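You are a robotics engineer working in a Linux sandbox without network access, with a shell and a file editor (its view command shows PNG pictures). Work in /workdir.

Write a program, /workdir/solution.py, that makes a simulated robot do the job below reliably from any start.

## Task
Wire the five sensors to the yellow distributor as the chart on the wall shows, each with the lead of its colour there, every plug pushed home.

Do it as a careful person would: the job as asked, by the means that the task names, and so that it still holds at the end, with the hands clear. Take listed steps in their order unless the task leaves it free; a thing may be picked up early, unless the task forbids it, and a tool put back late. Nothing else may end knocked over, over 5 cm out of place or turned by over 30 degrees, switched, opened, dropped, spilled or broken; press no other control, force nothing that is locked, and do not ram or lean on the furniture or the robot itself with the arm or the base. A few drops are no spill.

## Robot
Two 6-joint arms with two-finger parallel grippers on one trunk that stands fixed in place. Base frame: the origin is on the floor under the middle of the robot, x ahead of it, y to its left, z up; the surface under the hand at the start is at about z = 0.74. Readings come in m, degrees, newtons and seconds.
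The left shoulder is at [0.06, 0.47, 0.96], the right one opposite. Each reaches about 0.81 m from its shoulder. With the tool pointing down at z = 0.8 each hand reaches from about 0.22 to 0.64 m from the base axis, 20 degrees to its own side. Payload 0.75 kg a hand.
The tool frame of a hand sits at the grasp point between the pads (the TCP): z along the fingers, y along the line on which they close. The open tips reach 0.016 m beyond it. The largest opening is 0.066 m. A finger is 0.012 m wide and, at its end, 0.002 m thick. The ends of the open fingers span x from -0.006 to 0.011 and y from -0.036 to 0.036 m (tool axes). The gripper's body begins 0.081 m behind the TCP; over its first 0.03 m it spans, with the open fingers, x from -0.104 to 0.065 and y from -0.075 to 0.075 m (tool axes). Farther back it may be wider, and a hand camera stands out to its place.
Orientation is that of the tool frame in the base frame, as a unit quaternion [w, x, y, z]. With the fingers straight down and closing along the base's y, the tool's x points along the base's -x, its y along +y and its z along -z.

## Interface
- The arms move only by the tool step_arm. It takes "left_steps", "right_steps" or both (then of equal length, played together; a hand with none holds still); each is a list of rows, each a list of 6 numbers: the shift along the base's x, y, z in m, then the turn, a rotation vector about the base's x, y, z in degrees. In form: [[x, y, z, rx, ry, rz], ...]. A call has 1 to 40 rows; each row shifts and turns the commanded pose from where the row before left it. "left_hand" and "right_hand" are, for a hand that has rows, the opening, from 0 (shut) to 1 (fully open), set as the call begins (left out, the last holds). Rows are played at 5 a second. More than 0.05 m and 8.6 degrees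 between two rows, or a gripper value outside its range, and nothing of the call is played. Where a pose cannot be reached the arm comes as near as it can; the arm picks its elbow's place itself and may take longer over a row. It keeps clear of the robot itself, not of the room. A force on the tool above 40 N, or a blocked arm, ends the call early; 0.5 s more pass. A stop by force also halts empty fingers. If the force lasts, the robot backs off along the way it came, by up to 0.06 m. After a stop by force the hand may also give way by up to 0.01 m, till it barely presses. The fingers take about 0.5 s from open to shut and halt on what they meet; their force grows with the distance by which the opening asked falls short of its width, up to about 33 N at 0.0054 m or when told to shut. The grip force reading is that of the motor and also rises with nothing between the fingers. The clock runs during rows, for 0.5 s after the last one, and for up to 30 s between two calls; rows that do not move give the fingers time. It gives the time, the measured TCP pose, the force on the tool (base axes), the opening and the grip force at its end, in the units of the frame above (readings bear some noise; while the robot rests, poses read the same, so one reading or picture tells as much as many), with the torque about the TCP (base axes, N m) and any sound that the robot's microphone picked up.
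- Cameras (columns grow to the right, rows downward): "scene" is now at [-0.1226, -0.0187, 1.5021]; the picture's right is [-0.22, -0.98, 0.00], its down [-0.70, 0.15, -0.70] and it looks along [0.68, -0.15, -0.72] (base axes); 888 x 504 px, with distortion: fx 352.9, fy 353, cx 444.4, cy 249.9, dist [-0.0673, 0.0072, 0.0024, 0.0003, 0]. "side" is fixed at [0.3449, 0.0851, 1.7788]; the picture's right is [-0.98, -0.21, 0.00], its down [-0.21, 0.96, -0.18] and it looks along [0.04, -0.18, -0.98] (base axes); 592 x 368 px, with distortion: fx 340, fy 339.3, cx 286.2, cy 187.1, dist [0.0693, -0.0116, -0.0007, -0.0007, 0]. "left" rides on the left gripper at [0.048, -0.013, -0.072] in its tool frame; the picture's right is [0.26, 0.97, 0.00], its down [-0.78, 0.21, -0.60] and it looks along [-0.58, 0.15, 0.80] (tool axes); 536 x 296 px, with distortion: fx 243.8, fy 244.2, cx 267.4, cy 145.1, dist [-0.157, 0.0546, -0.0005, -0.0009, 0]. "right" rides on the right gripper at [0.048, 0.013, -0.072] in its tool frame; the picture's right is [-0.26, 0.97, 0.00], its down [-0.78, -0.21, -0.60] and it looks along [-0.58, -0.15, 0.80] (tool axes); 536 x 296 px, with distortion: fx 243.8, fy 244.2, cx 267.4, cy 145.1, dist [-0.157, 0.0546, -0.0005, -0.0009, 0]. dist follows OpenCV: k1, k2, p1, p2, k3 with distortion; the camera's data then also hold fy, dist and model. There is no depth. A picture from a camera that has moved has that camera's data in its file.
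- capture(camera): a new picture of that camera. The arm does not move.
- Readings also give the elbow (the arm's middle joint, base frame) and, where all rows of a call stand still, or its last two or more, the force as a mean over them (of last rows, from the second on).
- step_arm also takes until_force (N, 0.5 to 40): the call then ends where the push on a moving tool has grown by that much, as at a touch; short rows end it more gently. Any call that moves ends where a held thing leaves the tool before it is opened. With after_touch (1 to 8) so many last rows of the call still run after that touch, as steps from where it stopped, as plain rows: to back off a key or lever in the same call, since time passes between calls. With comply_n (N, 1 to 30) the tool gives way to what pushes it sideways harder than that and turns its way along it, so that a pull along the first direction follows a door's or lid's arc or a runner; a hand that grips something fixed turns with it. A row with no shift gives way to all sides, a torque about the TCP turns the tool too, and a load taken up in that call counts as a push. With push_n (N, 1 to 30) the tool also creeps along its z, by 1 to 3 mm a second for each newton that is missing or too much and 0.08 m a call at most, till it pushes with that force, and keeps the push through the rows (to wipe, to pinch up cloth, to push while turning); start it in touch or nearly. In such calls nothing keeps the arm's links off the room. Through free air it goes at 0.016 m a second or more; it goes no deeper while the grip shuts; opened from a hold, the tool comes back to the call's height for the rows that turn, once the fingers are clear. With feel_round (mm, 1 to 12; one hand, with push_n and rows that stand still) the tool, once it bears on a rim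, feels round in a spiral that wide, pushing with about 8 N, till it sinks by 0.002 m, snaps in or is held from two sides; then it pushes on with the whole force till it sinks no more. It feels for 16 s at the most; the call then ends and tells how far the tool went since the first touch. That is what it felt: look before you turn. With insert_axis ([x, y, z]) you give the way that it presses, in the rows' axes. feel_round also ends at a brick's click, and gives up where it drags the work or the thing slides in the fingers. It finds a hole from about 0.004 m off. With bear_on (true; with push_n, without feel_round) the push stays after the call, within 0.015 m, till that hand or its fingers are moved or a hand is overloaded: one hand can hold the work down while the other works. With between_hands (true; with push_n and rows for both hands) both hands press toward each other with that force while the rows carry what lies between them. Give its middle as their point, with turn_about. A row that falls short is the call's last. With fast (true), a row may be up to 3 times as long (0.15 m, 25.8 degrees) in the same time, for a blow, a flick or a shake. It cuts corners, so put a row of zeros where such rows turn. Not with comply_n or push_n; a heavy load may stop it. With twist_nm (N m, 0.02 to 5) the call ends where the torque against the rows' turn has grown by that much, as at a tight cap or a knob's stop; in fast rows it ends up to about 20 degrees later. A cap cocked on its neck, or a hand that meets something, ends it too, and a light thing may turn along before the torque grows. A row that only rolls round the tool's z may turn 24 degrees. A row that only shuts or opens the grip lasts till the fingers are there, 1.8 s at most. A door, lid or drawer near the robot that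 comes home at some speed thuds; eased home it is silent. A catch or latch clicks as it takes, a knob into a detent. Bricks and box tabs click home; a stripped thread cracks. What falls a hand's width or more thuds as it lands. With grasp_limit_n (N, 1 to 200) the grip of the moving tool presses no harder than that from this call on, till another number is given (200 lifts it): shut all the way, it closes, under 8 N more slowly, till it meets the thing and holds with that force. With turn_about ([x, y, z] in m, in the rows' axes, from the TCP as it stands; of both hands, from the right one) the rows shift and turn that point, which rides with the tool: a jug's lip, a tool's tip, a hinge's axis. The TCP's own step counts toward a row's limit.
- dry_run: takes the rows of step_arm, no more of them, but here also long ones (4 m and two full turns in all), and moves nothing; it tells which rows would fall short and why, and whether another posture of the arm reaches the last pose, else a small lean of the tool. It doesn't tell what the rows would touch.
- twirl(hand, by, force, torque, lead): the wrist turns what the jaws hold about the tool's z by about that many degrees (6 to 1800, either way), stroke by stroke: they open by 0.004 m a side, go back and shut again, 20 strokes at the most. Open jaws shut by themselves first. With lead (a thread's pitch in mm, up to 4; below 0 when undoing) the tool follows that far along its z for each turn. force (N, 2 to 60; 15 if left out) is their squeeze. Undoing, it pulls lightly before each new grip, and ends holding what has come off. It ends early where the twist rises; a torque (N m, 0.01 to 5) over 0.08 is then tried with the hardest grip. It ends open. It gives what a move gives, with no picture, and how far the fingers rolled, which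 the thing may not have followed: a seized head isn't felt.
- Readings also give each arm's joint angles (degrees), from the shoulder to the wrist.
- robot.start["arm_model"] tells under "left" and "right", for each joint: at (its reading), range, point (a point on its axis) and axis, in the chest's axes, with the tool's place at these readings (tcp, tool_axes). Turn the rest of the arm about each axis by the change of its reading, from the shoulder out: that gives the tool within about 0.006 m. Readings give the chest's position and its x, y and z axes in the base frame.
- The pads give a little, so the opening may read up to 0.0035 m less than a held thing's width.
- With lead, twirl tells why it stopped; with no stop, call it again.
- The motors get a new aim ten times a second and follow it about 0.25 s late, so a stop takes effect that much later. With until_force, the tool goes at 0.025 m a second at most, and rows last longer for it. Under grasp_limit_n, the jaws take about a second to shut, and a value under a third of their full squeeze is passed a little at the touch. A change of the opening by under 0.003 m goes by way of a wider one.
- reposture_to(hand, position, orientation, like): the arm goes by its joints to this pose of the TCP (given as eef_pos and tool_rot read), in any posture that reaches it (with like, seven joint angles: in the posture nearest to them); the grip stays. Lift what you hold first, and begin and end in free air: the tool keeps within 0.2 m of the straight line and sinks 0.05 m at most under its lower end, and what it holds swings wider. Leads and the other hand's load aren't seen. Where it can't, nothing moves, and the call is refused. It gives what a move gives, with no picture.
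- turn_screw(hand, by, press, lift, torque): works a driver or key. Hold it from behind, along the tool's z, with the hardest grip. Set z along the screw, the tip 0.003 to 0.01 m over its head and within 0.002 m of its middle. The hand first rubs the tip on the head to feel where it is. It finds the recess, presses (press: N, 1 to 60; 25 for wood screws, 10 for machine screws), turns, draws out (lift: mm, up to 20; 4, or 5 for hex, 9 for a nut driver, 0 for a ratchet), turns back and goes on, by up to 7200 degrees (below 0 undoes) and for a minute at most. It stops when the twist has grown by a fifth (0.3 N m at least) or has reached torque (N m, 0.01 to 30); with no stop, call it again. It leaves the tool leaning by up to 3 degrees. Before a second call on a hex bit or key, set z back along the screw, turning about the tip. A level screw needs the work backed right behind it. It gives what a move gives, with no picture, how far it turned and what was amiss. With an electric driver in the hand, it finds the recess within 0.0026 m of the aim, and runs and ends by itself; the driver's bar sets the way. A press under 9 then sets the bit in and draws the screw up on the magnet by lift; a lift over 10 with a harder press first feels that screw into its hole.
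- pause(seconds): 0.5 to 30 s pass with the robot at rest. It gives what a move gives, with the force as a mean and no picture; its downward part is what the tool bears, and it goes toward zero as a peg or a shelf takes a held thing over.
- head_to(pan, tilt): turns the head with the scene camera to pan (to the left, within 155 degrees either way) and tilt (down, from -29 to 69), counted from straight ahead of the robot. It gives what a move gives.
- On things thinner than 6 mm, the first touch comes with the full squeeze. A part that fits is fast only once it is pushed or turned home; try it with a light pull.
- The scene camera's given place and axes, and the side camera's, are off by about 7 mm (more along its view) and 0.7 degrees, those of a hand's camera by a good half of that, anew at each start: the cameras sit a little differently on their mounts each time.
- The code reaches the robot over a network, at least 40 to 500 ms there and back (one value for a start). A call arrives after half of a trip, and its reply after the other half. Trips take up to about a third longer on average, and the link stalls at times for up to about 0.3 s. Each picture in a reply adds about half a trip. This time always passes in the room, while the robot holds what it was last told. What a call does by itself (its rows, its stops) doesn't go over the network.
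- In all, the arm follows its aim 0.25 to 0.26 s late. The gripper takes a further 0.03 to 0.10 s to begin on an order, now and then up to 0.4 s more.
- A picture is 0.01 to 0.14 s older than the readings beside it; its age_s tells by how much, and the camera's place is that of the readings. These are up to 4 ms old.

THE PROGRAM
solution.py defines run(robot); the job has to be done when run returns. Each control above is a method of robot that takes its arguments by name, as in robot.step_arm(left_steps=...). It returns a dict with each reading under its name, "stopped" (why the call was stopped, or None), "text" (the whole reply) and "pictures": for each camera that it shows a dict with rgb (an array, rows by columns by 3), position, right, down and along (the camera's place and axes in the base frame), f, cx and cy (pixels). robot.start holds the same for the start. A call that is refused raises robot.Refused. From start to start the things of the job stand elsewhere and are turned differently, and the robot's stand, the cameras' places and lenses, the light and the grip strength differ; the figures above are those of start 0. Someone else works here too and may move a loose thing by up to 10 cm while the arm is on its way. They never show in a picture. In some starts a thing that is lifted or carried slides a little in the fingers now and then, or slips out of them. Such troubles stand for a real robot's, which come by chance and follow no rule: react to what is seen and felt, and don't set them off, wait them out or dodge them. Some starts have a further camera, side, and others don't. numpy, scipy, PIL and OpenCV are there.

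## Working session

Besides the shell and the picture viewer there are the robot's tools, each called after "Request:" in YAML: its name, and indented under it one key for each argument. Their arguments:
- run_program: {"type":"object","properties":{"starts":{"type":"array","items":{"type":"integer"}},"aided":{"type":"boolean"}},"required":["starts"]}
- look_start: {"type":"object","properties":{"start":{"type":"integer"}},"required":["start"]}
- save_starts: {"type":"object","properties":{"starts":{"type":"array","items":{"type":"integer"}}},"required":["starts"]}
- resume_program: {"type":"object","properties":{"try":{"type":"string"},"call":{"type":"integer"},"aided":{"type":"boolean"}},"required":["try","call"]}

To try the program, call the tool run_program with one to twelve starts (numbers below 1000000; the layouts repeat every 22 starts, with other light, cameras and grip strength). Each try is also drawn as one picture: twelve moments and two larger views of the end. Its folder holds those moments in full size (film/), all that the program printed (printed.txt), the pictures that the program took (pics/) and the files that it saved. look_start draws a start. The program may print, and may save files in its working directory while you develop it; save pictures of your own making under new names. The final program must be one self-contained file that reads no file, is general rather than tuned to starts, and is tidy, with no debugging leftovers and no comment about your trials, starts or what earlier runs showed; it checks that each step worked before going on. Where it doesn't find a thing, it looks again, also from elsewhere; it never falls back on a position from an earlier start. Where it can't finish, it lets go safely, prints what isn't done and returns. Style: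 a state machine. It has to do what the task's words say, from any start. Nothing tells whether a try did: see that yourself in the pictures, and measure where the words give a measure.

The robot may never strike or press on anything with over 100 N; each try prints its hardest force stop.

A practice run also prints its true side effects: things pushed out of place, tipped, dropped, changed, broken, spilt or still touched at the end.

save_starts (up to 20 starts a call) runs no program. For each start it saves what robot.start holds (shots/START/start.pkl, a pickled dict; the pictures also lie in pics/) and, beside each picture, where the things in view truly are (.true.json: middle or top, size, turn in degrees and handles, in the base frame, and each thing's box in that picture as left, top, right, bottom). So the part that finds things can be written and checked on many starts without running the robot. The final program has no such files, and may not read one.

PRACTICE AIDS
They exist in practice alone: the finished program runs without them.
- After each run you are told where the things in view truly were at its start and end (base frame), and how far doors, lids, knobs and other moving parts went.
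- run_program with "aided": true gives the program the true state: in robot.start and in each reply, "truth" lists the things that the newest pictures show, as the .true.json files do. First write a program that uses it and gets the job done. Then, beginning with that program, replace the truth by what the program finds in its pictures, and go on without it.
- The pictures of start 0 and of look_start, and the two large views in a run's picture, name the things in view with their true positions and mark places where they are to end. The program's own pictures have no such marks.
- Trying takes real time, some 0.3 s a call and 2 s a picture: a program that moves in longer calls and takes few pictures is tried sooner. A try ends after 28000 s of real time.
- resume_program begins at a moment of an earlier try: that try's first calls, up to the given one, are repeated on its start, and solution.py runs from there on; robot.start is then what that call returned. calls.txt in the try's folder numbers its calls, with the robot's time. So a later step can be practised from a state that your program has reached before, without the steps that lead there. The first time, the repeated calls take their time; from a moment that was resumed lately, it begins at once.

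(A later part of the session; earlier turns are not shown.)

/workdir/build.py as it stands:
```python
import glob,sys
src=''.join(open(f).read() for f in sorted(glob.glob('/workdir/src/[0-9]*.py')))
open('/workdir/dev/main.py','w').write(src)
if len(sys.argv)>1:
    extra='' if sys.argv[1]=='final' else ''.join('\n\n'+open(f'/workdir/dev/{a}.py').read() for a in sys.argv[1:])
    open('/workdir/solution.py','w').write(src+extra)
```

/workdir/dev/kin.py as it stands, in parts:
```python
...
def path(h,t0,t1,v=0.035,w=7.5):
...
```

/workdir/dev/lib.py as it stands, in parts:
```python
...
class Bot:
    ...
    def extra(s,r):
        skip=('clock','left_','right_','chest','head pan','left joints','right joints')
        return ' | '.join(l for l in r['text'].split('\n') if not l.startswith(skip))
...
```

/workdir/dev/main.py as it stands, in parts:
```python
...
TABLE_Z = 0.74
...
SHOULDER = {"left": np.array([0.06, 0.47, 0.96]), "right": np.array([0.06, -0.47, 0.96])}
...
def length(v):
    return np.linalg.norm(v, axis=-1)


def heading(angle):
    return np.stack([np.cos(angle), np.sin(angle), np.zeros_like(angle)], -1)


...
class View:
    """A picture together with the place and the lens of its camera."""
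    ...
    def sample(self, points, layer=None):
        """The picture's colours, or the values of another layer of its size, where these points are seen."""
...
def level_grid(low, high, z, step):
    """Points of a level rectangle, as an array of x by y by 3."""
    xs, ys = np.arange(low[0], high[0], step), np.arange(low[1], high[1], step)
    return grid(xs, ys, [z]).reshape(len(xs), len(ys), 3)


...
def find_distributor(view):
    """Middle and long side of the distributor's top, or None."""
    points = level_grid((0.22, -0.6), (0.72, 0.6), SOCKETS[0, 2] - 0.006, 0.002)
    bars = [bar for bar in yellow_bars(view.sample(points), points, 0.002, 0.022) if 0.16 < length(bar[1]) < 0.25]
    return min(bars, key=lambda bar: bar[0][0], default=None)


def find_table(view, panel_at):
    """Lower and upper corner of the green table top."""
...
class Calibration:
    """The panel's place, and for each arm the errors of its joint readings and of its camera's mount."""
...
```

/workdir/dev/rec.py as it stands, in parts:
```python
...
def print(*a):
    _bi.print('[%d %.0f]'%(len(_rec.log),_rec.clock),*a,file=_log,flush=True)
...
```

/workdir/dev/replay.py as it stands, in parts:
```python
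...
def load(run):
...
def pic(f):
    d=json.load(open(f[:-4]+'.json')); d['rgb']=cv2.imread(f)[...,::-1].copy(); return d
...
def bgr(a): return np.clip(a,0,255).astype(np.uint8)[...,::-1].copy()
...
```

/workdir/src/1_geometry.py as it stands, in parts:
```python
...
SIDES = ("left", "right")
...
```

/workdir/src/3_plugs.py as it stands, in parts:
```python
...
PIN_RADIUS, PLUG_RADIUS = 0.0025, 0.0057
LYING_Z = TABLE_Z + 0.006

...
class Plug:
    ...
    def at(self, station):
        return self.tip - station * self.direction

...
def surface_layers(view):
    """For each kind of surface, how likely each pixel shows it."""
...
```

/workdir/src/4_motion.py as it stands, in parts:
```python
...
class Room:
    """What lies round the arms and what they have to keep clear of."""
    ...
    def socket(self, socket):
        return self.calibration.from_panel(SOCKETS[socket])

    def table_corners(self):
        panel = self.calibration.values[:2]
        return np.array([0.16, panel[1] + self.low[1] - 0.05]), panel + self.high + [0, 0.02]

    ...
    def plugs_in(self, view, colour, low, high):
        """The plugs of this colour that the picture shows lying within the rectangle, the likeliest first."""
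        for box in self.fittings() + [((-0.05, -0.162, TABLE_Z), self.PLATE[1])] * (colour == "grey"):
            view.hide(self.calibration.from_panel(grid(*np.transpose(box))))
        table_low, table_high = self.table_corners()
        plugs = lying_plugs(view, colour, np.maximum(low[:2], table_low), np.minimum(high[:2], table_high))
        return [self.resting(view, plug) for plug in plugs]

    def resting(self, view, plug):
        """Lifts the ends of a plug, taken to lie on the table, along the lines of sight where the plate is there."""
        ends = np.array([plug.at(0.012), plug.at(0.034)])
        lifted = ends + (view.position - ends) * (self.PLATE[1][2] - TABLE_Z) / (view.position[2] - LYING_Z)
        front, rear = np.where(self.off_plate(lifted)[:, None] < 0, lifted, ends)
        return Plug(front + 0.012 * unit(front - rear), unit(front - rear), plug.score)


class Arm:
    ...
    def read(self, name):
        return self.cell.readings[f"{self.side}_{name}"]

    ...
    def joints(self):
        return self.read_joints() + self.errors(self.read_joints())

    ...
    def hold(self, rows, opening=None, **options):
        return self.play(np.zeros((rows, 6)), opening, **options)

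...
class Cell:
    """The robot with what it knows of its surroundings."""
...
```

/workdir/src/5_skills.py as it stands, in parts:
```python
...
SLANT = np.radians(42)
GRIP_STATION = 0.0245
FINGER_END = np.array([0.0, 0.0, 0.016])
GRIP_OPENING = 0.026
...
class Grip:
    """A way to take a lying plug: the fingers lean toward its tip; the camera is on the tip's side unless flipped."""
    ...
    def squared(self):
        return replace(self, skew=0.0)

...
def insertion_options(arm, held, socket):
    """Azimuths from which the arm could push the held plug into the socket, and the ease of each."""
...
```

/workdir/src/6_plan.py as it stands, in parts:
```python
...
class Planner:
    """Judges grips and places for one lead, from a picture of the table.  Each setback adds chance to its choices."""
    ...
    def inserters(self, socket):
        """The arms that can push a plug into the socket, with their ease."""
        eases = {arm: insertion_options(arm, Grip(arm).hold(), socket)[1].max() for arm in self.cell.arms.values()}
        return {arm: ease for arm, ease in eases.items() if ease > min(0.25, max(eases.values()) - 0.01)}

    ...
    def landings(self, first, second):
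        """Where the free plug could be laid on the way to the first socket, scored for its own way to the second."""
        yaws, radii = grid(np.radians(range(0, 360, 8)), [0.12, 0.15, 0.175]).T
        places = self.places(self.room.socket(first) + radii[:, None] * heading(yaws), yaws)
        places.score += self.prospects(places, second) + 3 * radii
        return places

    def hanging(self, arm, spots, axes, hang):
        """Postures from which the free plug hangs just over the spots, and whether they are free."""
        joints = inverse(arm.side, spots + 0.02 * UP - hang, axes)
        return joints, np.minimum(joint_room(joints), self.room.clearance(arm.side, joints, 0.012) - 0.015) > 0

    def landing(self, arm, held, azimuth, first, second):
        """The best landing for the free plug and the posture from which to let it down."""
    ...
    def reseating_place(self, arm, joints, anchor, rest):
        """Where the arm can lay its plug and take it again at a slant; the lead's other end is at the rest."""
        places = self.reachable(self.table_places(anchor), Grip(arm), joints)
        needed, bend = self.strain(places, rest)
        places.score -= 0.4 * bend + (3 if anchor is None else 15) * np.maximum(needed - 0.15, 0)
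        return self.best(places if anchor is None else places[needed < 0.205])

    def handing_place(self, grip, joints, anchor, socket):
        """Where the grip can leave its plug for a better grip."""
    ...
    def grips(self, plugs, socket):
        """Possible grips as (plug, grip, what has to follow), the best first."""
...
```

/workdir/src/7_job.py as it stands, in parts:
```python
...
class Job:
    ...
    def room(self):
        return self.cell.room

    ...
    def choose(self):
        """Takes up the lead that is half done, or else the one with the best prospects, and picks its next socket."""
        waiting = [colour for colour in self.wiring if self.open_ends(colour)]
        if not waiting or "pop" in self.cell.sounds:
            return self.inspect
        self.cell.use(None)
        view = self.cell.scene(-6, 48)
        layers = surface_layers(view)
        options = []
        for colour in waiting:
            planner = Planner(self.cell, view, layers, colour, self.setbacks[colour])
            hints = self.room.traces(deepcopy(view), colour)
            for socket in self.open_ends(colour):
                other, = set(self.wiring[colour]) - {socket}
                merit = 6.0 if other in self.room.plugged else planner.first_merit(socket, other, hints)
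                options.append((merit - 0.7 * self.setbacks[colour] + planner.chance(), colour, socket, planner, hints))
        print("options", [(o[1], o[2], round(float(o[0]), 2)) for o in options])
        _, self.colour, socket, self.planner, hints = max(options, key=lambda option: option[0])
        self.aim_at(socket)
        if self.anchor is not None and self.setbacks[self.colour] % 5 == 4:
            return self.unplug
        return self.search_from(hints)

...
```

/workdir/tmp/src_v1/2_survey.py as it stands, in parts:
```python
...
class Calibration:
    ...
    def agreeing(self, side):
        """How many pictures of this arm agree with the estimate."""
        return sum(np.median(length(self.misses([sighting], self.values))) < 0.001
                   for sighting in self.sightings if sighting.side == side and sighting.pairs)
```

```bash
cd /workdir && python - <<'EOF'
def sub(path, old, new):
    s=open(path).read(); assert s.count(old)==1,(path,old,s.count(old)); open(path,'w').write(s.replace(old,new))
sub('/workdir/src/4_motion.py','''    def resting(self, view, plug):''','''    def traces(self, view, colour):
        """Where a picture from afar suggests plugs of this colour, or failing that its cable."""
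        low, high = self.table_corners()
        low = np.array([0.24, low[1]])
        plugs = self.plugs_in(view, colour, low, high)
        points = level_grid(low, high - [0.015, 0], LYING_Z, 0.002)
        amount = cv2.GaussianBlur(view.sample(points, surface_layers(view)[colour] * view.visible), (0, 0), 15)
        densest = points.reshape(-1, 3)[amount.argmax()]
        return [plug.at(GRIP_STATION) for plug in plugs[:2] if plug.score > 0.3] + [densest]

    def resting(self, view, plug):''')
sub('/workdir/src/6_plan.py','''    def hanging(self''','''    def first_merit(self, first, second, seen_at):
        """The prospects of a loose lead if it goes into this socket first; better if it needn't change hands."""
        ease = max(min(ease, 0.6) + 0.8 * (length(seen_at - SHOULDER[arm.side]) < 0.62)
                   for arm, ease in self.inserters(first).items())
        return ease + self.landings(first, second).score.max()

    def hanging(self''')
sub('/workdir/src/7_job.py','planner.first_merit(socket, other, hints)','planner.first_merit(socket, other, hints[0])')
sub('/workdir/src/5_skills.py','GRIP_STATION = 0.0245\n','')
sub('/workdir/src/3_plugs.py','LYING_Z = TABLE_Z','GRIP_STATION = 0.0245\nLYING_Z = TABLE_Z')
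EOF
python build.py && cat > dev/t_scene.py <<'EOF'
from replay import *
import main as M, time
from copy import deepcopy
class R:
    Refused=Exception
def cell_for(f,start):
    r=R(); r.start=start; c=M.Cell(r); v=M.View(pic(f)); d=M.find_distributor(v)
    if d is None: return None,v
    m,a=d; yaw=np.arctan2(-a[0],a[1]); at=m-0.1*M.heading(yaw); lo,hi=M.find_table(v,at)
    c.calibration=M.Calibration(at,yaw); c.room=M.Room(c.calibration,lo-at[:2],hi-at[:2]); return c,v
if __name__=='__main__':
  ims=[]
  for f,s in [('runs/009_start0/pics/005_scene.png',0),('runs/009_start1/pics/005_scene.png',1),('runs/006_start18/pics/005_scene.png',18)]+[(f'shots/{k}/pics/000_scene.png',k) for k in range(2,22)]:
    st=pickle.load(open(f'/workdir/shots/{s}/start.pkl','rb')); c,v=cell_for('/workdir/'+f,st)
    if c is None: continue
    truth=[]
    for cam in ('scene','side','left','right'):
        p=f'/workdir/shots/{s}/pics/000_{cam}.true.json'
        if os.path.exists(p):
            t=json.load(open(p)); truth+=t if isinstance(t,list) else t.get('things',[])
    out=[]
    for col in M.LEAD_COLOURS:
        pl=np.array([t['centre'] for t in truth if t['name']==col+' plug'])
        h=c.room.traces(deepcopy(v),col)
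        out.append(col[:3]+' '+(','.join('%d'%(100*M.length(pl[:,:2]-x[:2]).min()) for x in h) if len(pl) else '?'))
    print(s,' | '.join(out))
    if len(ims)<3:
        lo,hi=c.room.table_corners(); P=M.level_grid(lo,hi,0.746,0.002); L=M.surface_layers(v)
        ims.append(np.hstack([bgr(v.sample(P))[::-1,::-1],bgr(255*np.stack([v.sample(P,L[k]) for k in('black','grey','plate')],-1))[::-1,::-1]]))
  w=max(i.shape[1] for i in ims); cv2.imwrite('/workdir/tmp/a.png',np.vstack([np.pad(i,((0,4),(0,w-i.shape[1]),(0,0))) for i in ims]))
EOF
cd dev && OMP_NUM_THREADS=1 python t_scene.py
```

```text
0 yel 1 | blu 1,0,84 | ora 1,1,2 | gre 1,76 | bla 0,0,22
1 yel 1,1,17 | blu 0,0,88 | ora 5,5,2 | gre 1,76 | bla 0,0,6
18 yel 0,0,2 | blu 0,0,83 | ora 0,0,1 | gre 1,1,85 | bla 0,2
2 yel 1 | blu 0,0,89 | ora 0,0,4 | gre 1,79 | bla 20
3 yel 17 | blu 1,1,90 | ora 1,0,48 | gre 0,0,21 | bla 1,1,15
4 yel 1 | blu 1,1,79 | ora 1,0,2 | gre 54,1,22 | bla 0,26,23
5 yel 1,1,1 | blu 1,1,87 | ora 1,1,3 | gre 1,1,21 | bla 16
6 yel 0,2 | blu 1,1,85 | ora 0,0,4 | gre 0,0,85 | bla 1,1,8
7 yel 1,1,4 | blu 1,1,86 | ora 1,1,3 | gre 1,1,17 | bla 1,1,18
8 yel 0,0,3 | blu 0,0,87 | ora 0,0,3 | gre 1,1,27 | bla 0,0,8
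9 yel 1,1,2 | blu 1,1,88 | ora 1,1,1 | gre 1,1,64 | bla 2,2,30
10 yel 11 | blu 0,0,80 | ora 1,1,2 | gre 1,1,85 | bla 0,1,13
11 yel 0,0,3 | blu 0,0,85 | ora 13,3 | gre 0,0,85 | bla 1,7
12 yel 0,0,3 | blu 1,1,86 | ora 0,1,3 | gre 0,0,30 | bla 1,1,27
13 yel 1,1,1 | blu 0,1,82 | ora 0,5,1 | gre 1,1,15 | bla 1,0,6
14 yel 0,1,3 | blu 1,1,83 | ora 1,1,14 | gre 1,79,28 | bla 1,1,24
15 yel 2 | blu 1,1,81 | ora 14,3 | gre 2,2,85 | bla 1,1,9
16 yel 1,2 | blu 2,2,87 | ora 2,3,2 | gre 86 | bla 2,2,20
17 yel 3 | blu 2,2,77 | ora 2,1,3 | gre 0,1,89 | bla 2,2,16
18 yel 0,0,2 | blu 0,0,82 | ora 0,0,1 | gre 1,1,85 | bla 0,51
19 yel 0,0,1 | blu 0,0,76 | ora 9,12,2 | gre 0,0,77 | bla 85
20 yel 1,2 | blu 51 | ora 40 | gre 35 | bla 56
21 yel 2,2,1 | blu 2,18,86 | ora 2,2,4 | gre 2,2,26 | bla 2,2,14
```

View /workdir/tmp/a.png

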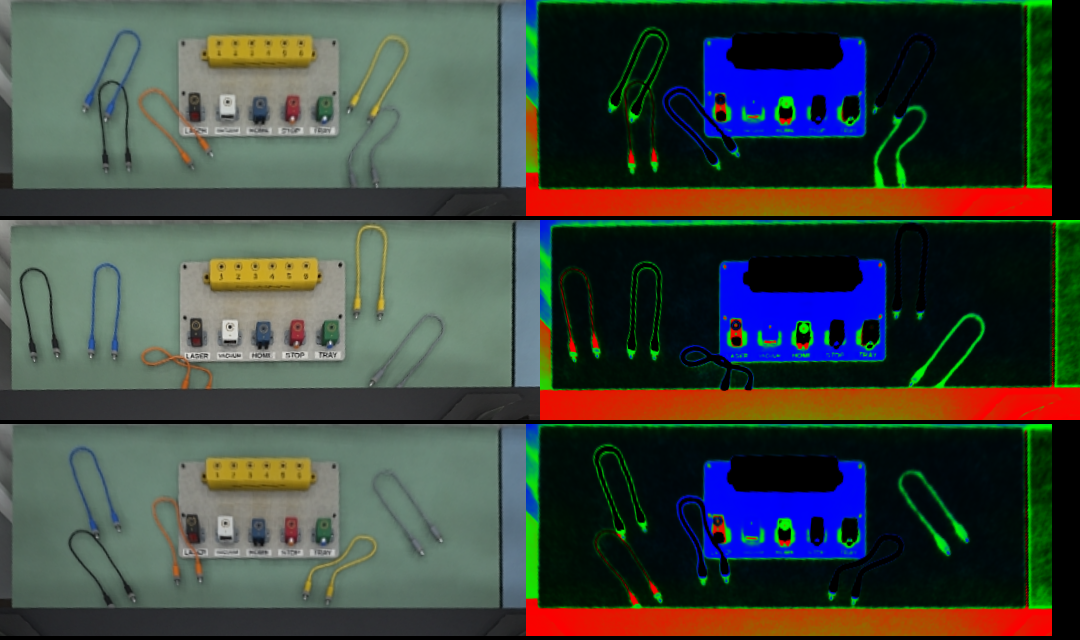

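```bash
cd /workdir && python - <<'EOF'
def sub(path, old, new):
    s=open(path).read(); assert s.count(old)==1,(path,old,s.count(old)); open(path,'w').write(s.replace(old,new))
sub('/workdir/src/4_motion.py','level_grid(low, high - [0.015, 0], LYING_Z, 0.002)','level_grid(low + [0.01, 0.08], high - [0.015, 0.05], LYING_Z, 0.002)')
EOF
cat > dev/rec.py <<'EOF'
import pickle as _pk, time as _tm, traceback as _tb, builtins as _bi, re as _re, datetime as _dt
np.set_printoptions(precision=3,suppress=True,linewidth=200)
_log=None; _rec=None; WALL_LIMIT=1500
def _now(): return _dt.datetime.now().timestamp()
_t0=_now()
class _Out(BaseException): pass
def print(*a):
    s=' '.join(map(str,a)); s=_re.sub(r'np\.\w+\(([^()]*)\)',r'\1',s).replace('array','').replace('tip=','').replace('direction=','')
    s=_re.sub(r'(\d\.\d{3})\d+',r'\1',s); s=_re.sub(r' +',' ',s)
    _bi.print('[%d %.0f]'%(len(_rec.log),_rec.clock),s,file=_log,flush=True)
class Rec:
    def __init__(s,r): s.r=r; s.start=r.start; s.Refused=r.Refused; s.log=[]; s.clock=0; s.truth=r.start.get('truth'); s.extra={}
    def __getattr__(s,n):
        def f(**k):
            if _now()-_t0>WALL_LIMIT or s.clock>2*WALL_LIMIT or len(s.log)>1500: raise _Out()
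            r=getattr(s.r,n)(**k); s.clock=r.get('clock',s.clock); s.truth=r.get('truth',s.truth)
            s.log.append((n,k,{a:b for a,b in r.items() if a!='pictures'}))
            x=' | '.join(l for l in r['text'].split('\n') if not l.startswith(('clock','left_','right_','chest','head pan','left joints','right joints')))
            x=x.replace('; the commanded pose is now the measured one','').replace(' hand)',')').replace('tool went since the first touch','went').replace('approached as far as the arm can','')
            if n=='step_arm' and x and 'changed by as much' not in x: print('     >',x[:300])
            return r
        return f
def recorded(fn):
    def run(robot):
        global _log,_rec
        _log=open('log.txt','w'); _rec=Rec(robot)
        try: fn(_rec); print('END')
        except _Out: print('WATCHDOG')
        except Exception: _tb.print_exc(file=_log); _bi.print('CRASH')
        finally:
            print('wall %.0f cpu %.0f'%(_now()-_t0,_tm.process_time())); _pk.dump((_rec.log,_rec.extra),open('log.pkl','wb'))
    return run
EOF
cat > dev/devrun.py <<'EOF'
MOST_SETBACKS=10
def _wrap(name):
    f=getattr(Job,name)
    def g(self,*a):
        print('==',name,self.colour,self.socket,'' if name!='choose' else 'wall %.0f cpu %.0f'%(_now()-_t0,_tm.process_time()))
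        _rec.extra.setdefault('states',[]).append((len(_rec.log),name,self.colour,self.socket,self.anchor,dict(self.room.plugged) if self.room else {},self.cell.calibration.values.copy(),self.held and (self.held.tip,self.held.direction)))
        if self.room: _rec.extra['room']=(self.room.low,self.room.high); _rec.extra['guess']=self.cell.calibration.guess
        r=f(self,*a)
        if name in('release','hand_on') and _rec.truth and self.colour:
            print('   truth',[(t['centre'],t.get('yaw'),t.get('tilt')) for t in _rec.truth if t['name']==self.colour+' plug'])
        if name=='calibrate': print(self.cell.calibration.values[:4],[self.cell.calibration.agreeing(s) for s in SIDES],len(self.cell.calibration.sightings))
        return r
    g.__name__=name
    setattr(Job,name,g)
for _n in ('survey calibrate choose find plan take reseat hand_on carry insert release unplug inspect press recover'.split()): _wrap(_n)
run=recorded(run)
EOF
python build.py && cat > dev/t_plan.py <<'EOF'
from t_scene import *
np.set_printoptions(precision=2)
W={'yellow':(6,2),'blue':(7,0),'orange':(8,4),'grey':(9,1),'black':(10,5)}
for f,s in [('runs/009_start0/pics/005_scene.png',0),('runs/009_start1/pics/005_scene.png',1),('runs/006_start18/pics/005_scene.png',18)]+[(f'shots/{k}/pics/000_scene.png',k) for k in (3,7,9,12)]:
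    st=pickle.load(open(f'/workdir/shots/{s}/start.pkl','rb')); c,v=cell_for('/workdir/'+f,st)
    L=M.surface_layers(v); print('start',s,c.calibration.values[:2])
    left=dict(W); 
    while left:
        t=time.time(); opts=[]
        for col,ends in left.items():
            P=M.Planner(c,v,L,col,0); h=c.room.traces(deepcopy(v),col)
            for a,b in (ends,ends[::-1]): opts.append((P.first_merit(a,b,h[0]),col,a,b,P,h))
        m,col,a,b,P,h=max(opts,key=lambda o:o[0]); t1=time.time()-t
        plugs=[p for p in c.room.plugs_in(deepcopy(v),col,*c.room.table_corners())[:2] if p.score>.3]
        t=time.time(); g=P.grips(plugs,a); msg=''
        if g:
            pl,gr,then=g[0]; msg=f'{gr.arm.side} {np.degrees(gr.lean):.0f} {then}'
            if then=='reseat': p=P.reseating_place(gr.arm,gr.joints(pl),None,pl.at(.15)); msg+=f' {p and (p.tip[:2],p.direction[:2],round(p.score,2))}'
            if then=='hand on': p=P.handing_place(gr.squared(),gr.joints(pl),None,a); msg+=f' {p and (p.tip[:2],p.direction[:2],round(p.score,2))}'
        ins={k.side:round(e,2) for k,e in P.inserters(a).items()}
        arm=max(P.inserters(a),key=P.inserters(a).get); held=M.Grip(arm).hold(); az,e=M.insertion_options(arm,held,a)
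        try: pl,_=P.landing(arm,held,az[(e-.2*abs(az)).argmax()],a,b)
        except M.Setback: print('no landing'); del left[col]; continue
        c.room.plugged[a]=col; pl.score=1; g=P.grips([pl],b); m2='-'
        if g:
            _,gr,then=g[0]; m2=f'{gr.arm.side} {np.degrees(gr.lean):.0f} {then}'
            if then=='reseat': p=P.reseating_place(gr.arm,gr.joints(pl),a,c.room.socket(a)); m2+=f' {p and (p.tip[:2],p.direction[:2],round(p.score,2))}'
        print(f'  {col} {a}{ins} m={m:.1f} [{msg}] land {pl.at(.0245)[:2]} -> {b}',{k.side:round(e,2) for k,e in P.inserters(b).items()},f'[{m2}] t={t1:.1f},{time.time()-t:.1f}'.replace('array',''))
        c.room.plugged[b]=col; del left[col]
EOF
cd dev && OMP_NUM_THREADS=1 python t_plan.py 2>&1 | sed -E "s/np.float64//g; s/array//g; s/[()']//g; s/  +/ /g"
```

```text
start 0 [ 0.37 -0.08]
 grey 9{left: 0.43, right: 1.0} m=3.6 [right 42 carry] land [ 0.26 -0.28] -> 1 {left: 0.6, right: 0.86} [right 42 carry] t=1.4,0.3
 orange 8{left: 0.74, right: 1.0} m=3.4 [left 25 reseat [0.23, 0.14], [-1., 0.], 0.47] land [ 0.28 -0.23] -> 4 {right: 1.0} [right 5 reseat [ 0.25, -0.21], [-0.26, -0.97], 0.11] t=1.2,0.8
 blue 7{left: 1.0, right: 1.0} m=3.4 [left 42 carry] land [0.31 0.15] -> 0 {left: 0.76, right: 0.37} [left 25 reseat [0.47, 0.13], [0.97, 0.26], 0.09] t=0.8,0.7
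 yellow 6{left: 1.0, right: 0.91} m=3.4 [] land [ 0.26 -0.05] -> 2 {right: 0.69} [right 5 reseat [0.25, 0.13], [-0.26, 0.97], -0.11] t=0.6,0.4
 black 10{right: 1.0} m=3.1 [left 25 hand on [ 0.28, -0.09], [-0.17, -0.98], 4.07] land [ 0.52 -0.3 ] -> 5 {right: 1.0} [right 42 carry] t=0.3,0.9
start 1 [ 0.33 -0.1 ]
 grey 9{left: 0.4, right: 1.0} m=3.6 [right 42 carry] land [ 0.27 -0.32] -> 1 {left: 0.65, right: 1.0} [right 25 reseat [ 0.27, -0.32], [-0.71, -0.71], 0.5] t=1.4,0.6
 blue 7{left: 1.0, right: 1.0} m=3.4 [left 42 carry] land [0.43 0.11] -> 0 {left: 0.81, right: 0.53} [left 25 reseat [0.39, 0.15], [0.71, 0.71], 0.15] t=1.2,0.6
 black 10{right: 1.0} m=3.3 [left 25 hand on [ 0.24, -0.1 ], [-0.5 , -0.87], 2.14] land [ 0.43 -0.37] -> 5 {right: 1.0} [right 42 carry] t=0.9,0.8
 orange 4{right: 0.95} m=2.7 [right 25 reseat [ 0.44, -0.41], [ 0.17, -0.98], -0.44] land [ 0.46 -0.32] -> 8 {left: 0.47, right: 1.0} [right 42 carry] t=0.6,0.7
 yellow 6{left: 1.0, right: 1.0} m=2.2 [right 42 carry] land [ 0.25 -0.05] -> 2 {right: 0.51} [right 5 reseat [0.27, 0.2 ], [0., 1.], -0.73] t=0.4,0.7
start 18 [0.37 0.02]
 yellow 6{left: 1.0, right: 0.44} m=3.9 [right 42 carry] land [0.5 0.26] -> 2 {left: 0.9, right: 0.58} [left 42 carry] t=1.7,0.3
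 black 10{left: 0.64, right: 1.0} m=3.8 [left 42 carry] land [ 0.51 -0.2 ] -> 5 {left: 0.47, right: 1.0} [right 42 carry] t=1.5,0.3
 grey 9{left: 0.93, right: 1.0} m=3.6 [right 42 carry] land [0.26 0.09] -> 1 {left: 0.98} [left 25 reseat [0.25, 0.05], [-0.97, -0.26], -0.08] t=1.1,0.6
 blue 0{left: 1.0} m=3.4 [left 42 carry] land [0.49 0.27] -> 7 {left: 1.0, right: 0.76} [left 25 reseat [0.51, 0.29], [0.5 , 0.87], 0.18] t=0.8,0.7
 orange 4{left: 0.61, right: 0.49} m=3.4 [left 5 reseat [0.23, 0.24], [-1., 0.], 0.37] land [ 0.37 -0.17] -> 8 {left: 1.0, right: 0.92} [right 5 reseat [ 0.54, -0.22], [ 0.71, -0.71], -0.21] t=0.4,1.0
start 3 [ 0.43 -0.14]
 grey 9{right: 1.0} m=3.7 [right 42 carry] land [ 0.27 -0.27] -> 1 {right: 0.81} [right 42 carry] t=1.7,0.3
 orange 8{right: 1.0} m=3.4 [right 5 reseat [ 0.24, -0.22], [-0.5 , -0.87], 0.13] land [ 0.27 -0.2 ] -> 4 {right: 1.0} [right 42 carry] t=1.4,0.7
 yellow 6{left: 0.91, right: 1.0} m=3.4 [] land [ 0.26 -0.03] -> 2 {right: 0.71} [right 25 reseat [0.27, 0.08], [-0.5 , 0.87], 0.09] t=1.1,0.7
 blue 7{left: 0.56, right: 1.0} m=3.2 [left 42 carry] land [ 0.26 -0.11] -> 0 {right: 0.49} [right 25 reseat [ 0.25, -0.01], [-0.71, 0.71], 0.09] t=0.7,0.9
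 black 10{right: 1.0} m=3.1 [left 25 hand on [ 0.28, -0.1 ], [-0.17, -0.98], 4.05] land [ 0.51 -0.43] -> 5 {right: 1.0} [right 42 carry] t=0.4,1.0
start 7 [ 0.39 -0.03]
 grey 9{left: 0.6, right: 1.0} m=3.6 [right 42 carry] land [ 0.49 -0.24] -> 1 {left: 0.74, right: 0.62} [right 42 carry] t=1.5,0.3
 yellow 6{left: 1.0, right: 0.69} m=3.4 [right 42 carry] land [ 0.28 -0.04] -> 2 {right: 0.72} [right 5 reseat [0.26, 0.09], [-0.26, 0.97], -0.42] t=1.1,0.4
 blue 7{left: 1.0, right: 0.97} m=3.4 [left 42 carry] land [0.32 0.19] -> 0 {left: 0.84} [left 5 reseat [ 0.26, -0.11], [-0.26, -0.97], 0.05] t=0.9,0.8
 black 10{right: 1.0} m=3.3 [left 25 hand on [ 0.27, -0.06], [-0.5 , -0.87], 4.2] land [ 0.49 -0.31] -> 5 {right: 1.0} [right 42 carry] t=0.6,1.0
 orange 8{left: 0.76, right: 1.0} m=3.3 [left 5 reseat [0.27, 0.31], [-0.5 , 0.87], 0.3] land [ 0.27 -0.12] -> 4 {right: 0.6} [right 5 reseat [0.26, 0.09], [-0.26, 0.97], -0.01] t=0.3,1.1
start 9 [ 0.41 -0.11]
 grey 9{right: 1.0} m=3.6 [right 42 carry] land [ 0.28 -0.29] -> 1 {left: 0.28, right: 0.84} [right 42 carry] t=1.3,0.3
 yellow 6{left: 1.0, right: 0.95} m=3.4 [right 42 carry] land [ 0.27 -0.05] -> 2 {right: 0.92} [right 5 reseat [0.22, 0.05], [-0.71, 0.71], -0.02] t=1.1,0.5
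 orange 8{left: 0.5, right: 1.0} m=3.3 [left 42 carry] land [ 0.32 -0.26] -> 4 {right: 1.0} [right 5 reseat [ 0.26, -0.23], [-0.5 , -0.87], 0.18] t=0.9,0.7
 blue 7{left: 0.71, right: 1.0} m=3.2 [left 42 carry] land [ 0.32 -0.19] -> 0 {left: 0.48, right: 0.4} [right 5 reseat [ 0.31, -0.2 ], [-0., -1.], 0.05] t=0.6,0.7
 black 10{right: 1.0} m=2.9 [left 25 hand on [ 0.27, -0.07], [-0.5 , -0.87], 4.18] land [ 0.49 -0.39] -> 5 {right: 1.0} [right 42 carry] t=0.4,1.0
start 12 [ 0.43 -0.14]
 grey 9{right: 1.0} m=3.7 [right 42 carry] land [ 0.26 -0.24] -> 1 {right: 0.84} [right 42 carry] t=1.2,0.3
 yellow 6{left: 0.95, right: 1.0} m=3.4 [right 42 carry] land [ 0.26 -0.05] -> 2 {right: 0.95} [right 25 reseat [0.27, 0.07], [-0.5 , 0.87], 0.09] t=1.0,0.6
 blue 7{left: 0.61, right: 1.0} m=3.3 [left 25 reseat [0.32, 0.22], [-1., 0.], 0.32] land [ 0.26 -0.02] -> 0 {right: 0.49} [right 42 carry] t=0.8,0.5
 black 10{right: 1.0} m=2.7 [left 25 hand on [ 0.27, -0.04], [-0.5 , -0.87], 4.06] land [ 0.52 -0.41] -> 5 {right: 1.0} [right 42 carry] t=0.6,0.9
 orange 8{right: 1.0} m=2.6 [left 5 hand on [ 0.27, -0.04], [-0.5 , -0.87], 4.06] land [ 0.26 -0.18] -> 4 {right: 0.73} [right 42 carry] t=0.3,1.0
```

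```bash
cd /workdir && python build.py rec devrun && python -m pyflakes solution.py 2>&1 | head
```

```text
python3.13: No module named pyflakes
```

Request:
run_program:
  starts: [0,1,3,7,12,18]
  aided: true

```text
start 0: the program ran to its end; ended at 1043 s after 443 calls; force stops 1, the hardest at 40 N; side effects: wp orange lead a is still touched; wp orange lead is still touched; picture: runs/010_start0/film.png
truly, at the start (base frame, m): yellow lead middle [0.46, -0.347, 0.743]; yellow plug middle [0.387, -0.281, 0.746], turned -119.0 degrees; yellow plug middle [0.364, -0.321, 0.746], turned -119.0 degrees; blue lead middle [0.468, 0.192, 0.744]; blue plug middle [0.389, 0.253, 0.746], turned -115.0 degrees; blue plug middle [0.37, 0.211, 0.746], turned -114.0 degrees; orange lead middle [0.361, 0.098, 0.744]; orange plug middle [0.272, 0.056, 0.746], turned -55.0 degrees; orange plug middle [0.299, 0.018, 0.746], turned -54.0 degrees; grey lead middle [0.321, -0.325, 0.743]; grey plug middle [0.229, -0.279, 0.746], turned -79.0 degrees; grey plug middle [0.239, -0.324, 0.746], turned -79.0 degrees; black lead middle [0.368, 0.203, 0.743]; black plug middle [0.27, 0.22, 0.746], turned -86.0 degrees; black plug middle [0.273, 0.174, 0.746], turned -86.0 degrees
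truly, at the end (base frame, m): yellow lead middle [0.46, -0.347, 0.743]; yellow plug middle [0.387, -0.281, 0.746], turned -119.0 degrees; yellow plug middle [0.364, -0.321, 0.746], turned -119.0 degrees; blue lead middle [0.412, -0.031, 0.815]; blue plug middle [0.37, -0.026, 0.79], turned -110.0 degrees; blue plug middle [0.486, -0.011, 0.787], turned -68.0 degrees; orange lead middle [0.373, -0.078, 0.812]; orange plug middle [0.371, -0.091, 0.801], turned -108.0 degrees; orange plug middle [0.257, -0.094, 0.75], turned 124.0 degrees; grey lead middle [0.414, -0.065, 0.834]; grey plug middle [0.485, -0.043, 0.788], turned -175.0 degrees; grey plug middle [0.369, -0.153, 0.788], turned -89.0 degrees; black lead middle [0.368, 0.203, 0.743]; black plug middle [0.269, 0.22, 0.746], turned -86.0 degrees; black plug middle [0.273, 0.174, 0.746], turned -86.0 degrees

start 1: the program ran to its end; ended at 1349 s after 501 calls; force stops 1, the hardest at 40 N; side effects: wp grey lead b is still touched; picture: runs/010_start1/film.png
truly, at the start (base frame, m): yellow lead middle [0.47, -0.303, 0.743]; yellow plug middle [0.374, -0.274, 0.746], turned -93.0 degrees; yellow plug middle [0.372, -0.32, 0.746], turned -93.0 degrees; blue lead middle [0.396, 0.219, 0.743]; blue plug middle [0.3, 0.247, 0.746], turned -93.0 degrees; blue plug middle [0.297, 0.201, 0.746], turned -93.0 degrees; orange lead middle [0.27, 0.082, 0.744]; orange plug middle [0.219, 0.063, 0.746], turned -106.0 degrees; orange plug middle [0.206, 0.019, 0.746], turned -106.0 degrees; grey lead middle [0.3, -0.393, 0.743]; grey plug middle [0.238, -0.314, 0.746], turned -129.0 degrees; grey plug middle [0.209, -0.35, 0.746], turned -129.0 degrees; black lead middle [0.394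, 0.356, 0.743]; black plug middle [0.294, 0.363, 0.746], turned -81.0 degrees; black plug middle [0.302, 0.318, 0.746], turned -81.0 degrees
truly, at the end (base frame, m): yellow lead middle [0.366, -0.04, 0.8]; yellow plug middle [0.435, -0.074, 0.786], turned -150.0 degrees; yellow plug middle [0.319, 0.038, 0.796], turned -65.0 degrees; blue lead middle [0.369, -0.03, 0.852]; blue plug middle [0.319, -0.026, 0.789], turned -98.0 degrees; blue plug middle [0.435, -0.011, 0.786], turned 30.0 degrees; orange lead middle [0.351, -0.155, 0.82]; orange plug middle [0.319, -0.09, 0.783], turned 81.0 degrees; orange plug middle [0.435, -0.138, 0.785], turned 93.0 degrees; grey lead middle [0.238, -0.055, 0.941]; grey plug middle [0.233, -0.051, 0.783], turned -124.0 degrees; grey plug middle [0.26, -0.022, 1.072], turned -125.0 degrees; black lead middle [0.378, -0.154, 0.807]; black plug middle [0.435, -0.169, 0.785], turned -150.0 degrees; black plug middle [0.318, -0.218, 0.786], turned 167.0 degrees

start 3: the program ran to its end; ended at 1235 s after 488 calls; force stops 1, the hardest at 40 N; side effects: wp blue lead b is still touched; picture: runs/010_start3/film.png
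truly, at the start (base frame, m): yellow lead middle [0.556, -0.374, 0.743]; yellow plug middle [0.464, -0.334, 0.746], turned -100.0 degrees; yellow plug middle [0.456, -0.379, 0.746], turned -100.0 degrees; blue lead middle [0.353, 0.123, 0.743]; blue plug middle [0.276, 0.187, 0.746], turned -116.0 degrees; blue plug middle [0.256, 0.146, 0.746], turned -116.0 degrees; orange lead middle [0.366, 0.045, 0.744]; orange plug middle [0.278, 0.01, 0.746], turned -64.0 degrees; orange plug middle [0.298, -0.031, 0.746], turned -64.0 degrees; grey lead middle [0.4, -0.423, 0.743]; grey plug middle [0.3, -0.444, 0.746], turned -59.0 degrees; grey plug middle [0.324, -0.483, 0.746], turned -59.0 degrees; black lead middle [0.451, 0.241, 0.743]; black plug middle [0.365, 0.29, 0.746], turned -106.0 degrees; black plug middle [0.352, 0.246, 0.746], turned -106.0 degrees
truly, at the end (base frame, m): yellow lead middle [0.338, -0.189, 0.75]; yellow plug middle [0.283, -0.102, 0.746], turned 24.0 degrees; yellow plug middle [0.309, -0.254, 0.746], turned 25.0 degrees; blue lead middle [0.402, -0.088, 0.773]; blue plug middle [0.42, -0.076, 0.79], turned -116.0 degrees; blue plug middle [0.287, -0.007, 0.746], turned -129.0 degrees; orange lead middle [0.311, -0.112, 0.743]; orange plug middle [0.248, -0.001, 0.746], turned -151.0 degrees; orange plug middle [0.224, -0.207, 0.748], turned -65.0 degrees; grey lead middle [0.511, -0.163, 0.805]; grey plug middle [0.536, -0.092, 0.786], turned 89.0 degrees; grey plug middle [0.418, -0.204, 0.788], turned -98.0 degrees; black lead middle [0.468, -0.209, 0.847]; black plug middle [0.534, -0.219, 0.787], turned 158.0 degrees; black plug middle [0.419, -0.268, 0.785], turned -130.0 degrees

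start 7: the program ran to its end; ended at 1321 s after 533 calls; force stops 3, the hardest at 48 N; side effects: wp black lead is still touched; picture: runs/010_start7/film.png
truly, at the start (base frame, m): yellow lead middle [0.346, -0.24, 0.743]; yellow plug middle [0.274, -0.168, 0.746], turned -108.0 degrees; yellow plug middle [0.26, -0.212, 0.746], turned -108.0 degrees; blue lead middle [0.407, 0.21, 0.743]; blue plug middle [0.337, 0.282, 0.746], turned -122.0 degrees; blue plug middle [0.312, 0.243, 0.746], turned -122.0 degrees; orange lead middle [0.347, 0.087, 0.748]; orange plug middle [0.275, 0.154, 0.746], turned -122.0 degrees; orange plug middle [0.251, 0.115, 0.746], turned -122.0 degrees; grey lead middle [0.446, -0.401, 0.743]; grey plug middle [0.346, -0.398, 0.746], turned -78.0 degrees; grey plug middle [0.355, -0.443, 0.746], turned -78.0 degrees; black lead middle [0.505, 0.235, 0.743]; black plug middle [0.411, 0.267, 0.746], turned -95.0 degrees; black plug middle [0.407, 0.221, 0.746], turned -95.0 degrees
truly, at the end (base frame, m): yellow lead middle [0.353, 0.03, 0.797]; yellow plug middle [0.247, 0.046, 0.746], turned -97.0 degrees; yellow plug middle [0.369, 0.087, 0.796], turned -66.0 degrees; blue lead middle [0.387, 0.081, 0.791]; blue plug middle [0.341, 0.155, 0.748], turned -168.0 degrees; blue plug middle [0.369, 0.024, 0.789], turned -91.0 degrees; orange lead middle [0.383, 0.097, 0.768]; orange plug middle [0.316, 0.135, 0.747], turned -120.0 degrees; orange plug middle [0.473, 0.134, 0.75], turned 73.0 degrees; grey lead middle [0.42, -0.025, 0.86]; grey plug middle [0.484, 0.008, 0.786], turned 153.0 degrees; grey plug middle [0.369, -0.104, 0.787], turned -89.0 degrees; black lead middle [0.442, -0.131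, 0.8]; black plug middle [0.514, -0.22, 0.749], turned -129.0 degrees; black plug middle [0.369, -0.168, 0.785], turned -131.0 degrees

start 12: the program ran to its end; ended at 1298 s after 566 calls; force stops 2, the hardest at 43 N; side effects: wp black lead b is still touched; picture: runs/010_start12/film.png
truly, at the start (base frame, m): yellow lead middle [0.419, -0.356, 0.743]; yellow plug middle [0.325, -0.325, 0.746], turned -95.0 degrees; yellow plug middle [0.321, -0.371, 0.746], turned -94.0 degrees; blue lead middle [0.52, 0.19, 0.743]; blue plug middle [0.421, 0.207, 0.746], turned -87.0 degrees; blue plug middle [0.424, 0.162, 0.746], turned -87.0 degrees; orange lead middle [0.438, 0.055, 0.743]; orange plug middle [0.354, 0.102, 0.746], turned -113.0 degrees; orange plug middle [0.336, 0.059, 0.746], turned -113.0 degrees; grey lead middle [0.51, -0.384, 0.744]; grey plug middle [0.415, -0.416, 0.746], turned -60.0 degrees; grey plug middle [0.44, -0.454, 0.746], turned -58.0 degrees; black lead middle [0.471, 0.279, 0.743]; black plug middle [0.38, 0.32, 0.746], turned -101.0 degrees; black plug middle [0.371, 0.275, 0.746], turned -101.0 degrees
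truly, at the end (base frame, m): yellow lead middle [0.511, -0.036, 0.837]; yellow plug middle [0.535, -0.123, 0.785], turned -164.0 degrees; yellow plug middle [0.419, -0.011, 0.797], turned -87.0 degrees; blue lead middle [0.491, -0.088, 0.805]; blue plug middle [0.42, -0.076, 0.79], turned -117.0 degrees; blue plug middle [0.536, -0.061, 0.786], turned 83.0 degrees; orange lead middle [0.438, 0.055, 0.743]; orange plug middle [0.354, 0.102, 0.746], turned -113.0 degrees; orange plug middle [0.336, 0.061, 0.746], turned -112.0 degrees; grey lead middle [0.515, -0.184, 0.832]; grey plug middle [0.535, -0.093, 0.786], turned -156.0 degrees; grey plug middle [0.42, -0.204, 0.788], turned -97.0 degrees; black lead middle [0.404, -0.328, 0.78]; black plug middle [0.419, -0.267, 0.785], turned -109.0 degrees; black plug middle [0.426, -0.454, 0.796], turned -46.0 degrees; nozzle shaft middle [0.281, -0.865, 0.777], turned -90.0 degrees

start 18: the program ran to its end; ended at 1247 s after 527 calls; force stops 0; side effects: wp orange lead b is still touched; wp black lead is still touched; picture: runs/010_start18/film.png
truly, at the start (base frame, m): yellow lead middle [0.32, -0.167, 0.743]; yellow plug middle [0.257, -0.087, 0.746], turned -103.0 degrees; yellow plug middle [0.247, -0.132, 0.746], turned -103.0 degrees; blue lead middle [0.479, 0.352, 0.743]; blue plug middle [0.379, 0.341, 0.746], turned -71.0 degrees; blue plug middle [0.394, 0.298, 0.746], turned -71.0 degrees; orange lead middle [0.381, 0.183, 0.745]; orange plug middle [0.288, 0.176, 0.746], turned -84.0 degrees; orange plug middle [0.292, 0.131, 0.746], turned -83.0 degrees; grey lead middle [0.438, -0.273, 0.743]; grey plug middle [0.345, -0.309, 0.746], turned -56.0 degrees; grey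 plug middle [0.371, -0.347, 0.746], turned -56.0 degrees; black lead middle [0.321, 0.343, 0.743]; black plug middle [0.229, 0.311, 0.746], turned -62.0 degrees; black plug middle [0.251, 0.27, 0.746], turned -62.0 degrees
truly, at the end (base frame, m): yellow lead middle [0.437, 0.089, 0.809]; yellow plug middle [0.485, 0.026, 0.785], turned -146.0 degrees; yellow plug middle [0.369, 0.138, 0.795], turned -50.0 degrees; blue lead middle [0.428, 0.122, 0.823]; blue plug middle [0.485, 0.09, 0.786], turned -89.0 degrees; blue plug middle [0.369, 0.074, 0.789], turned -25.0 degrees; orange lead middle [0.464, -0.028, 0.792]; orange plug middle [0.324, -0.007, 0.753], turned 113.0 degrees; orange plug middle [0.49, -0.041, 0.795], turned -115.0 degrees; grey lead middle [0.332, -0.039, 0.755]; grey plug middle [0.27, 0.064, 0.747], turned -138.0 degrees; grey plug middle [0.275, -0.137, 0.746], turned 2.0 degrees; black lead middle [0.421, -0.073, 0.808]; black plug middle [0.485, -0.07, 0.786], turned -82.0 degrees; black plug middle [0.369, -0.118, 0.785], turned -130.0 degrees; nozzle shaft middle [0.231, -0.715, 0.777], turned -90.0 degrees
```

```bash
cd /workdir && for r in runs/010_*; do echo $r $(tail -1 $r/log.txt); grep -c "== release" $r/log.txt; grep "Setback\|Trace" $r/log.txt | cut -c1-120; done
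```

```text
runs/010_start0 [443 1043] wall 1501 cpu 37
4
[154 383] Setback: the grey plug doesn't go in.
[237 596] Setback: the grey plug doesn't go in.
[289 683] Setback: the right hand met something.
runs/010_start1 [501 1349] wall 1502 cpu 48
8
[98 282] Setback: the grey plug doesn't go in.
[160 436] Setback: the left hand met something.
[266 697] Setback: the blue plug is not where it was expected.
runs/010_start12 [566 1298] wall 1504 cpu 55
8
[224 520] Setback: the fingers missed the yellow plug.
[452 1062] Setback: the black plug is not where it was expected.
[478 1109] Setback: the black plug is not where it was expected.
[505 1158] Setback: the black plug is not where it was expected.
[530 1208] Setback: the right hand met something.
runs/010_start18 [527 1247] wall 1502 cpu 46
6
[218 546] Setback: the black plug is not where it was expected.
[233 579] Setback: the plug slipped out of the right hand.
[328 839] Setback: the grey plug doesn't go in.
[416 1027] Setback: the fingers missed the blue plug.
[442 1073] Setback: the blue plug is not where it was expected.
runs/010_start3 [488 1235] wall 1500 cpu 45
5
[141 352] Setback: the grey plug doesn't go in.
[167 405] Setback: the right hand met something.
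[229 570] Setback: the grey plug doesn't go in.
[301 755] Setback: the orange plug is not where it was expected.
[362 925] Setback: the yellow plug doesn't go in.
runs/010_start7 [533 1320] wall 1500 cpu 54
5
[155 418] Setback: the plug slipped out of the left hand.
[181 472] Setback: the left hand met something.
[237 607] Setback: the left hand met something.
[261 663] Setback: the blue plug is not where it was expected.
[322 836] Setback: the plug slipped out of the right hand.
[360 915] Setback: the fingers missed the yellow plug.
[391 985] Setback: the yellow plug is not where it was expected.
[428 1065] Setback: the fingers missed the yellow plug.
[450 1111] Setback: the orange plug is not where it was expected.
[524 1297] Setback: the black plug lies awkwardly for this grip.
```

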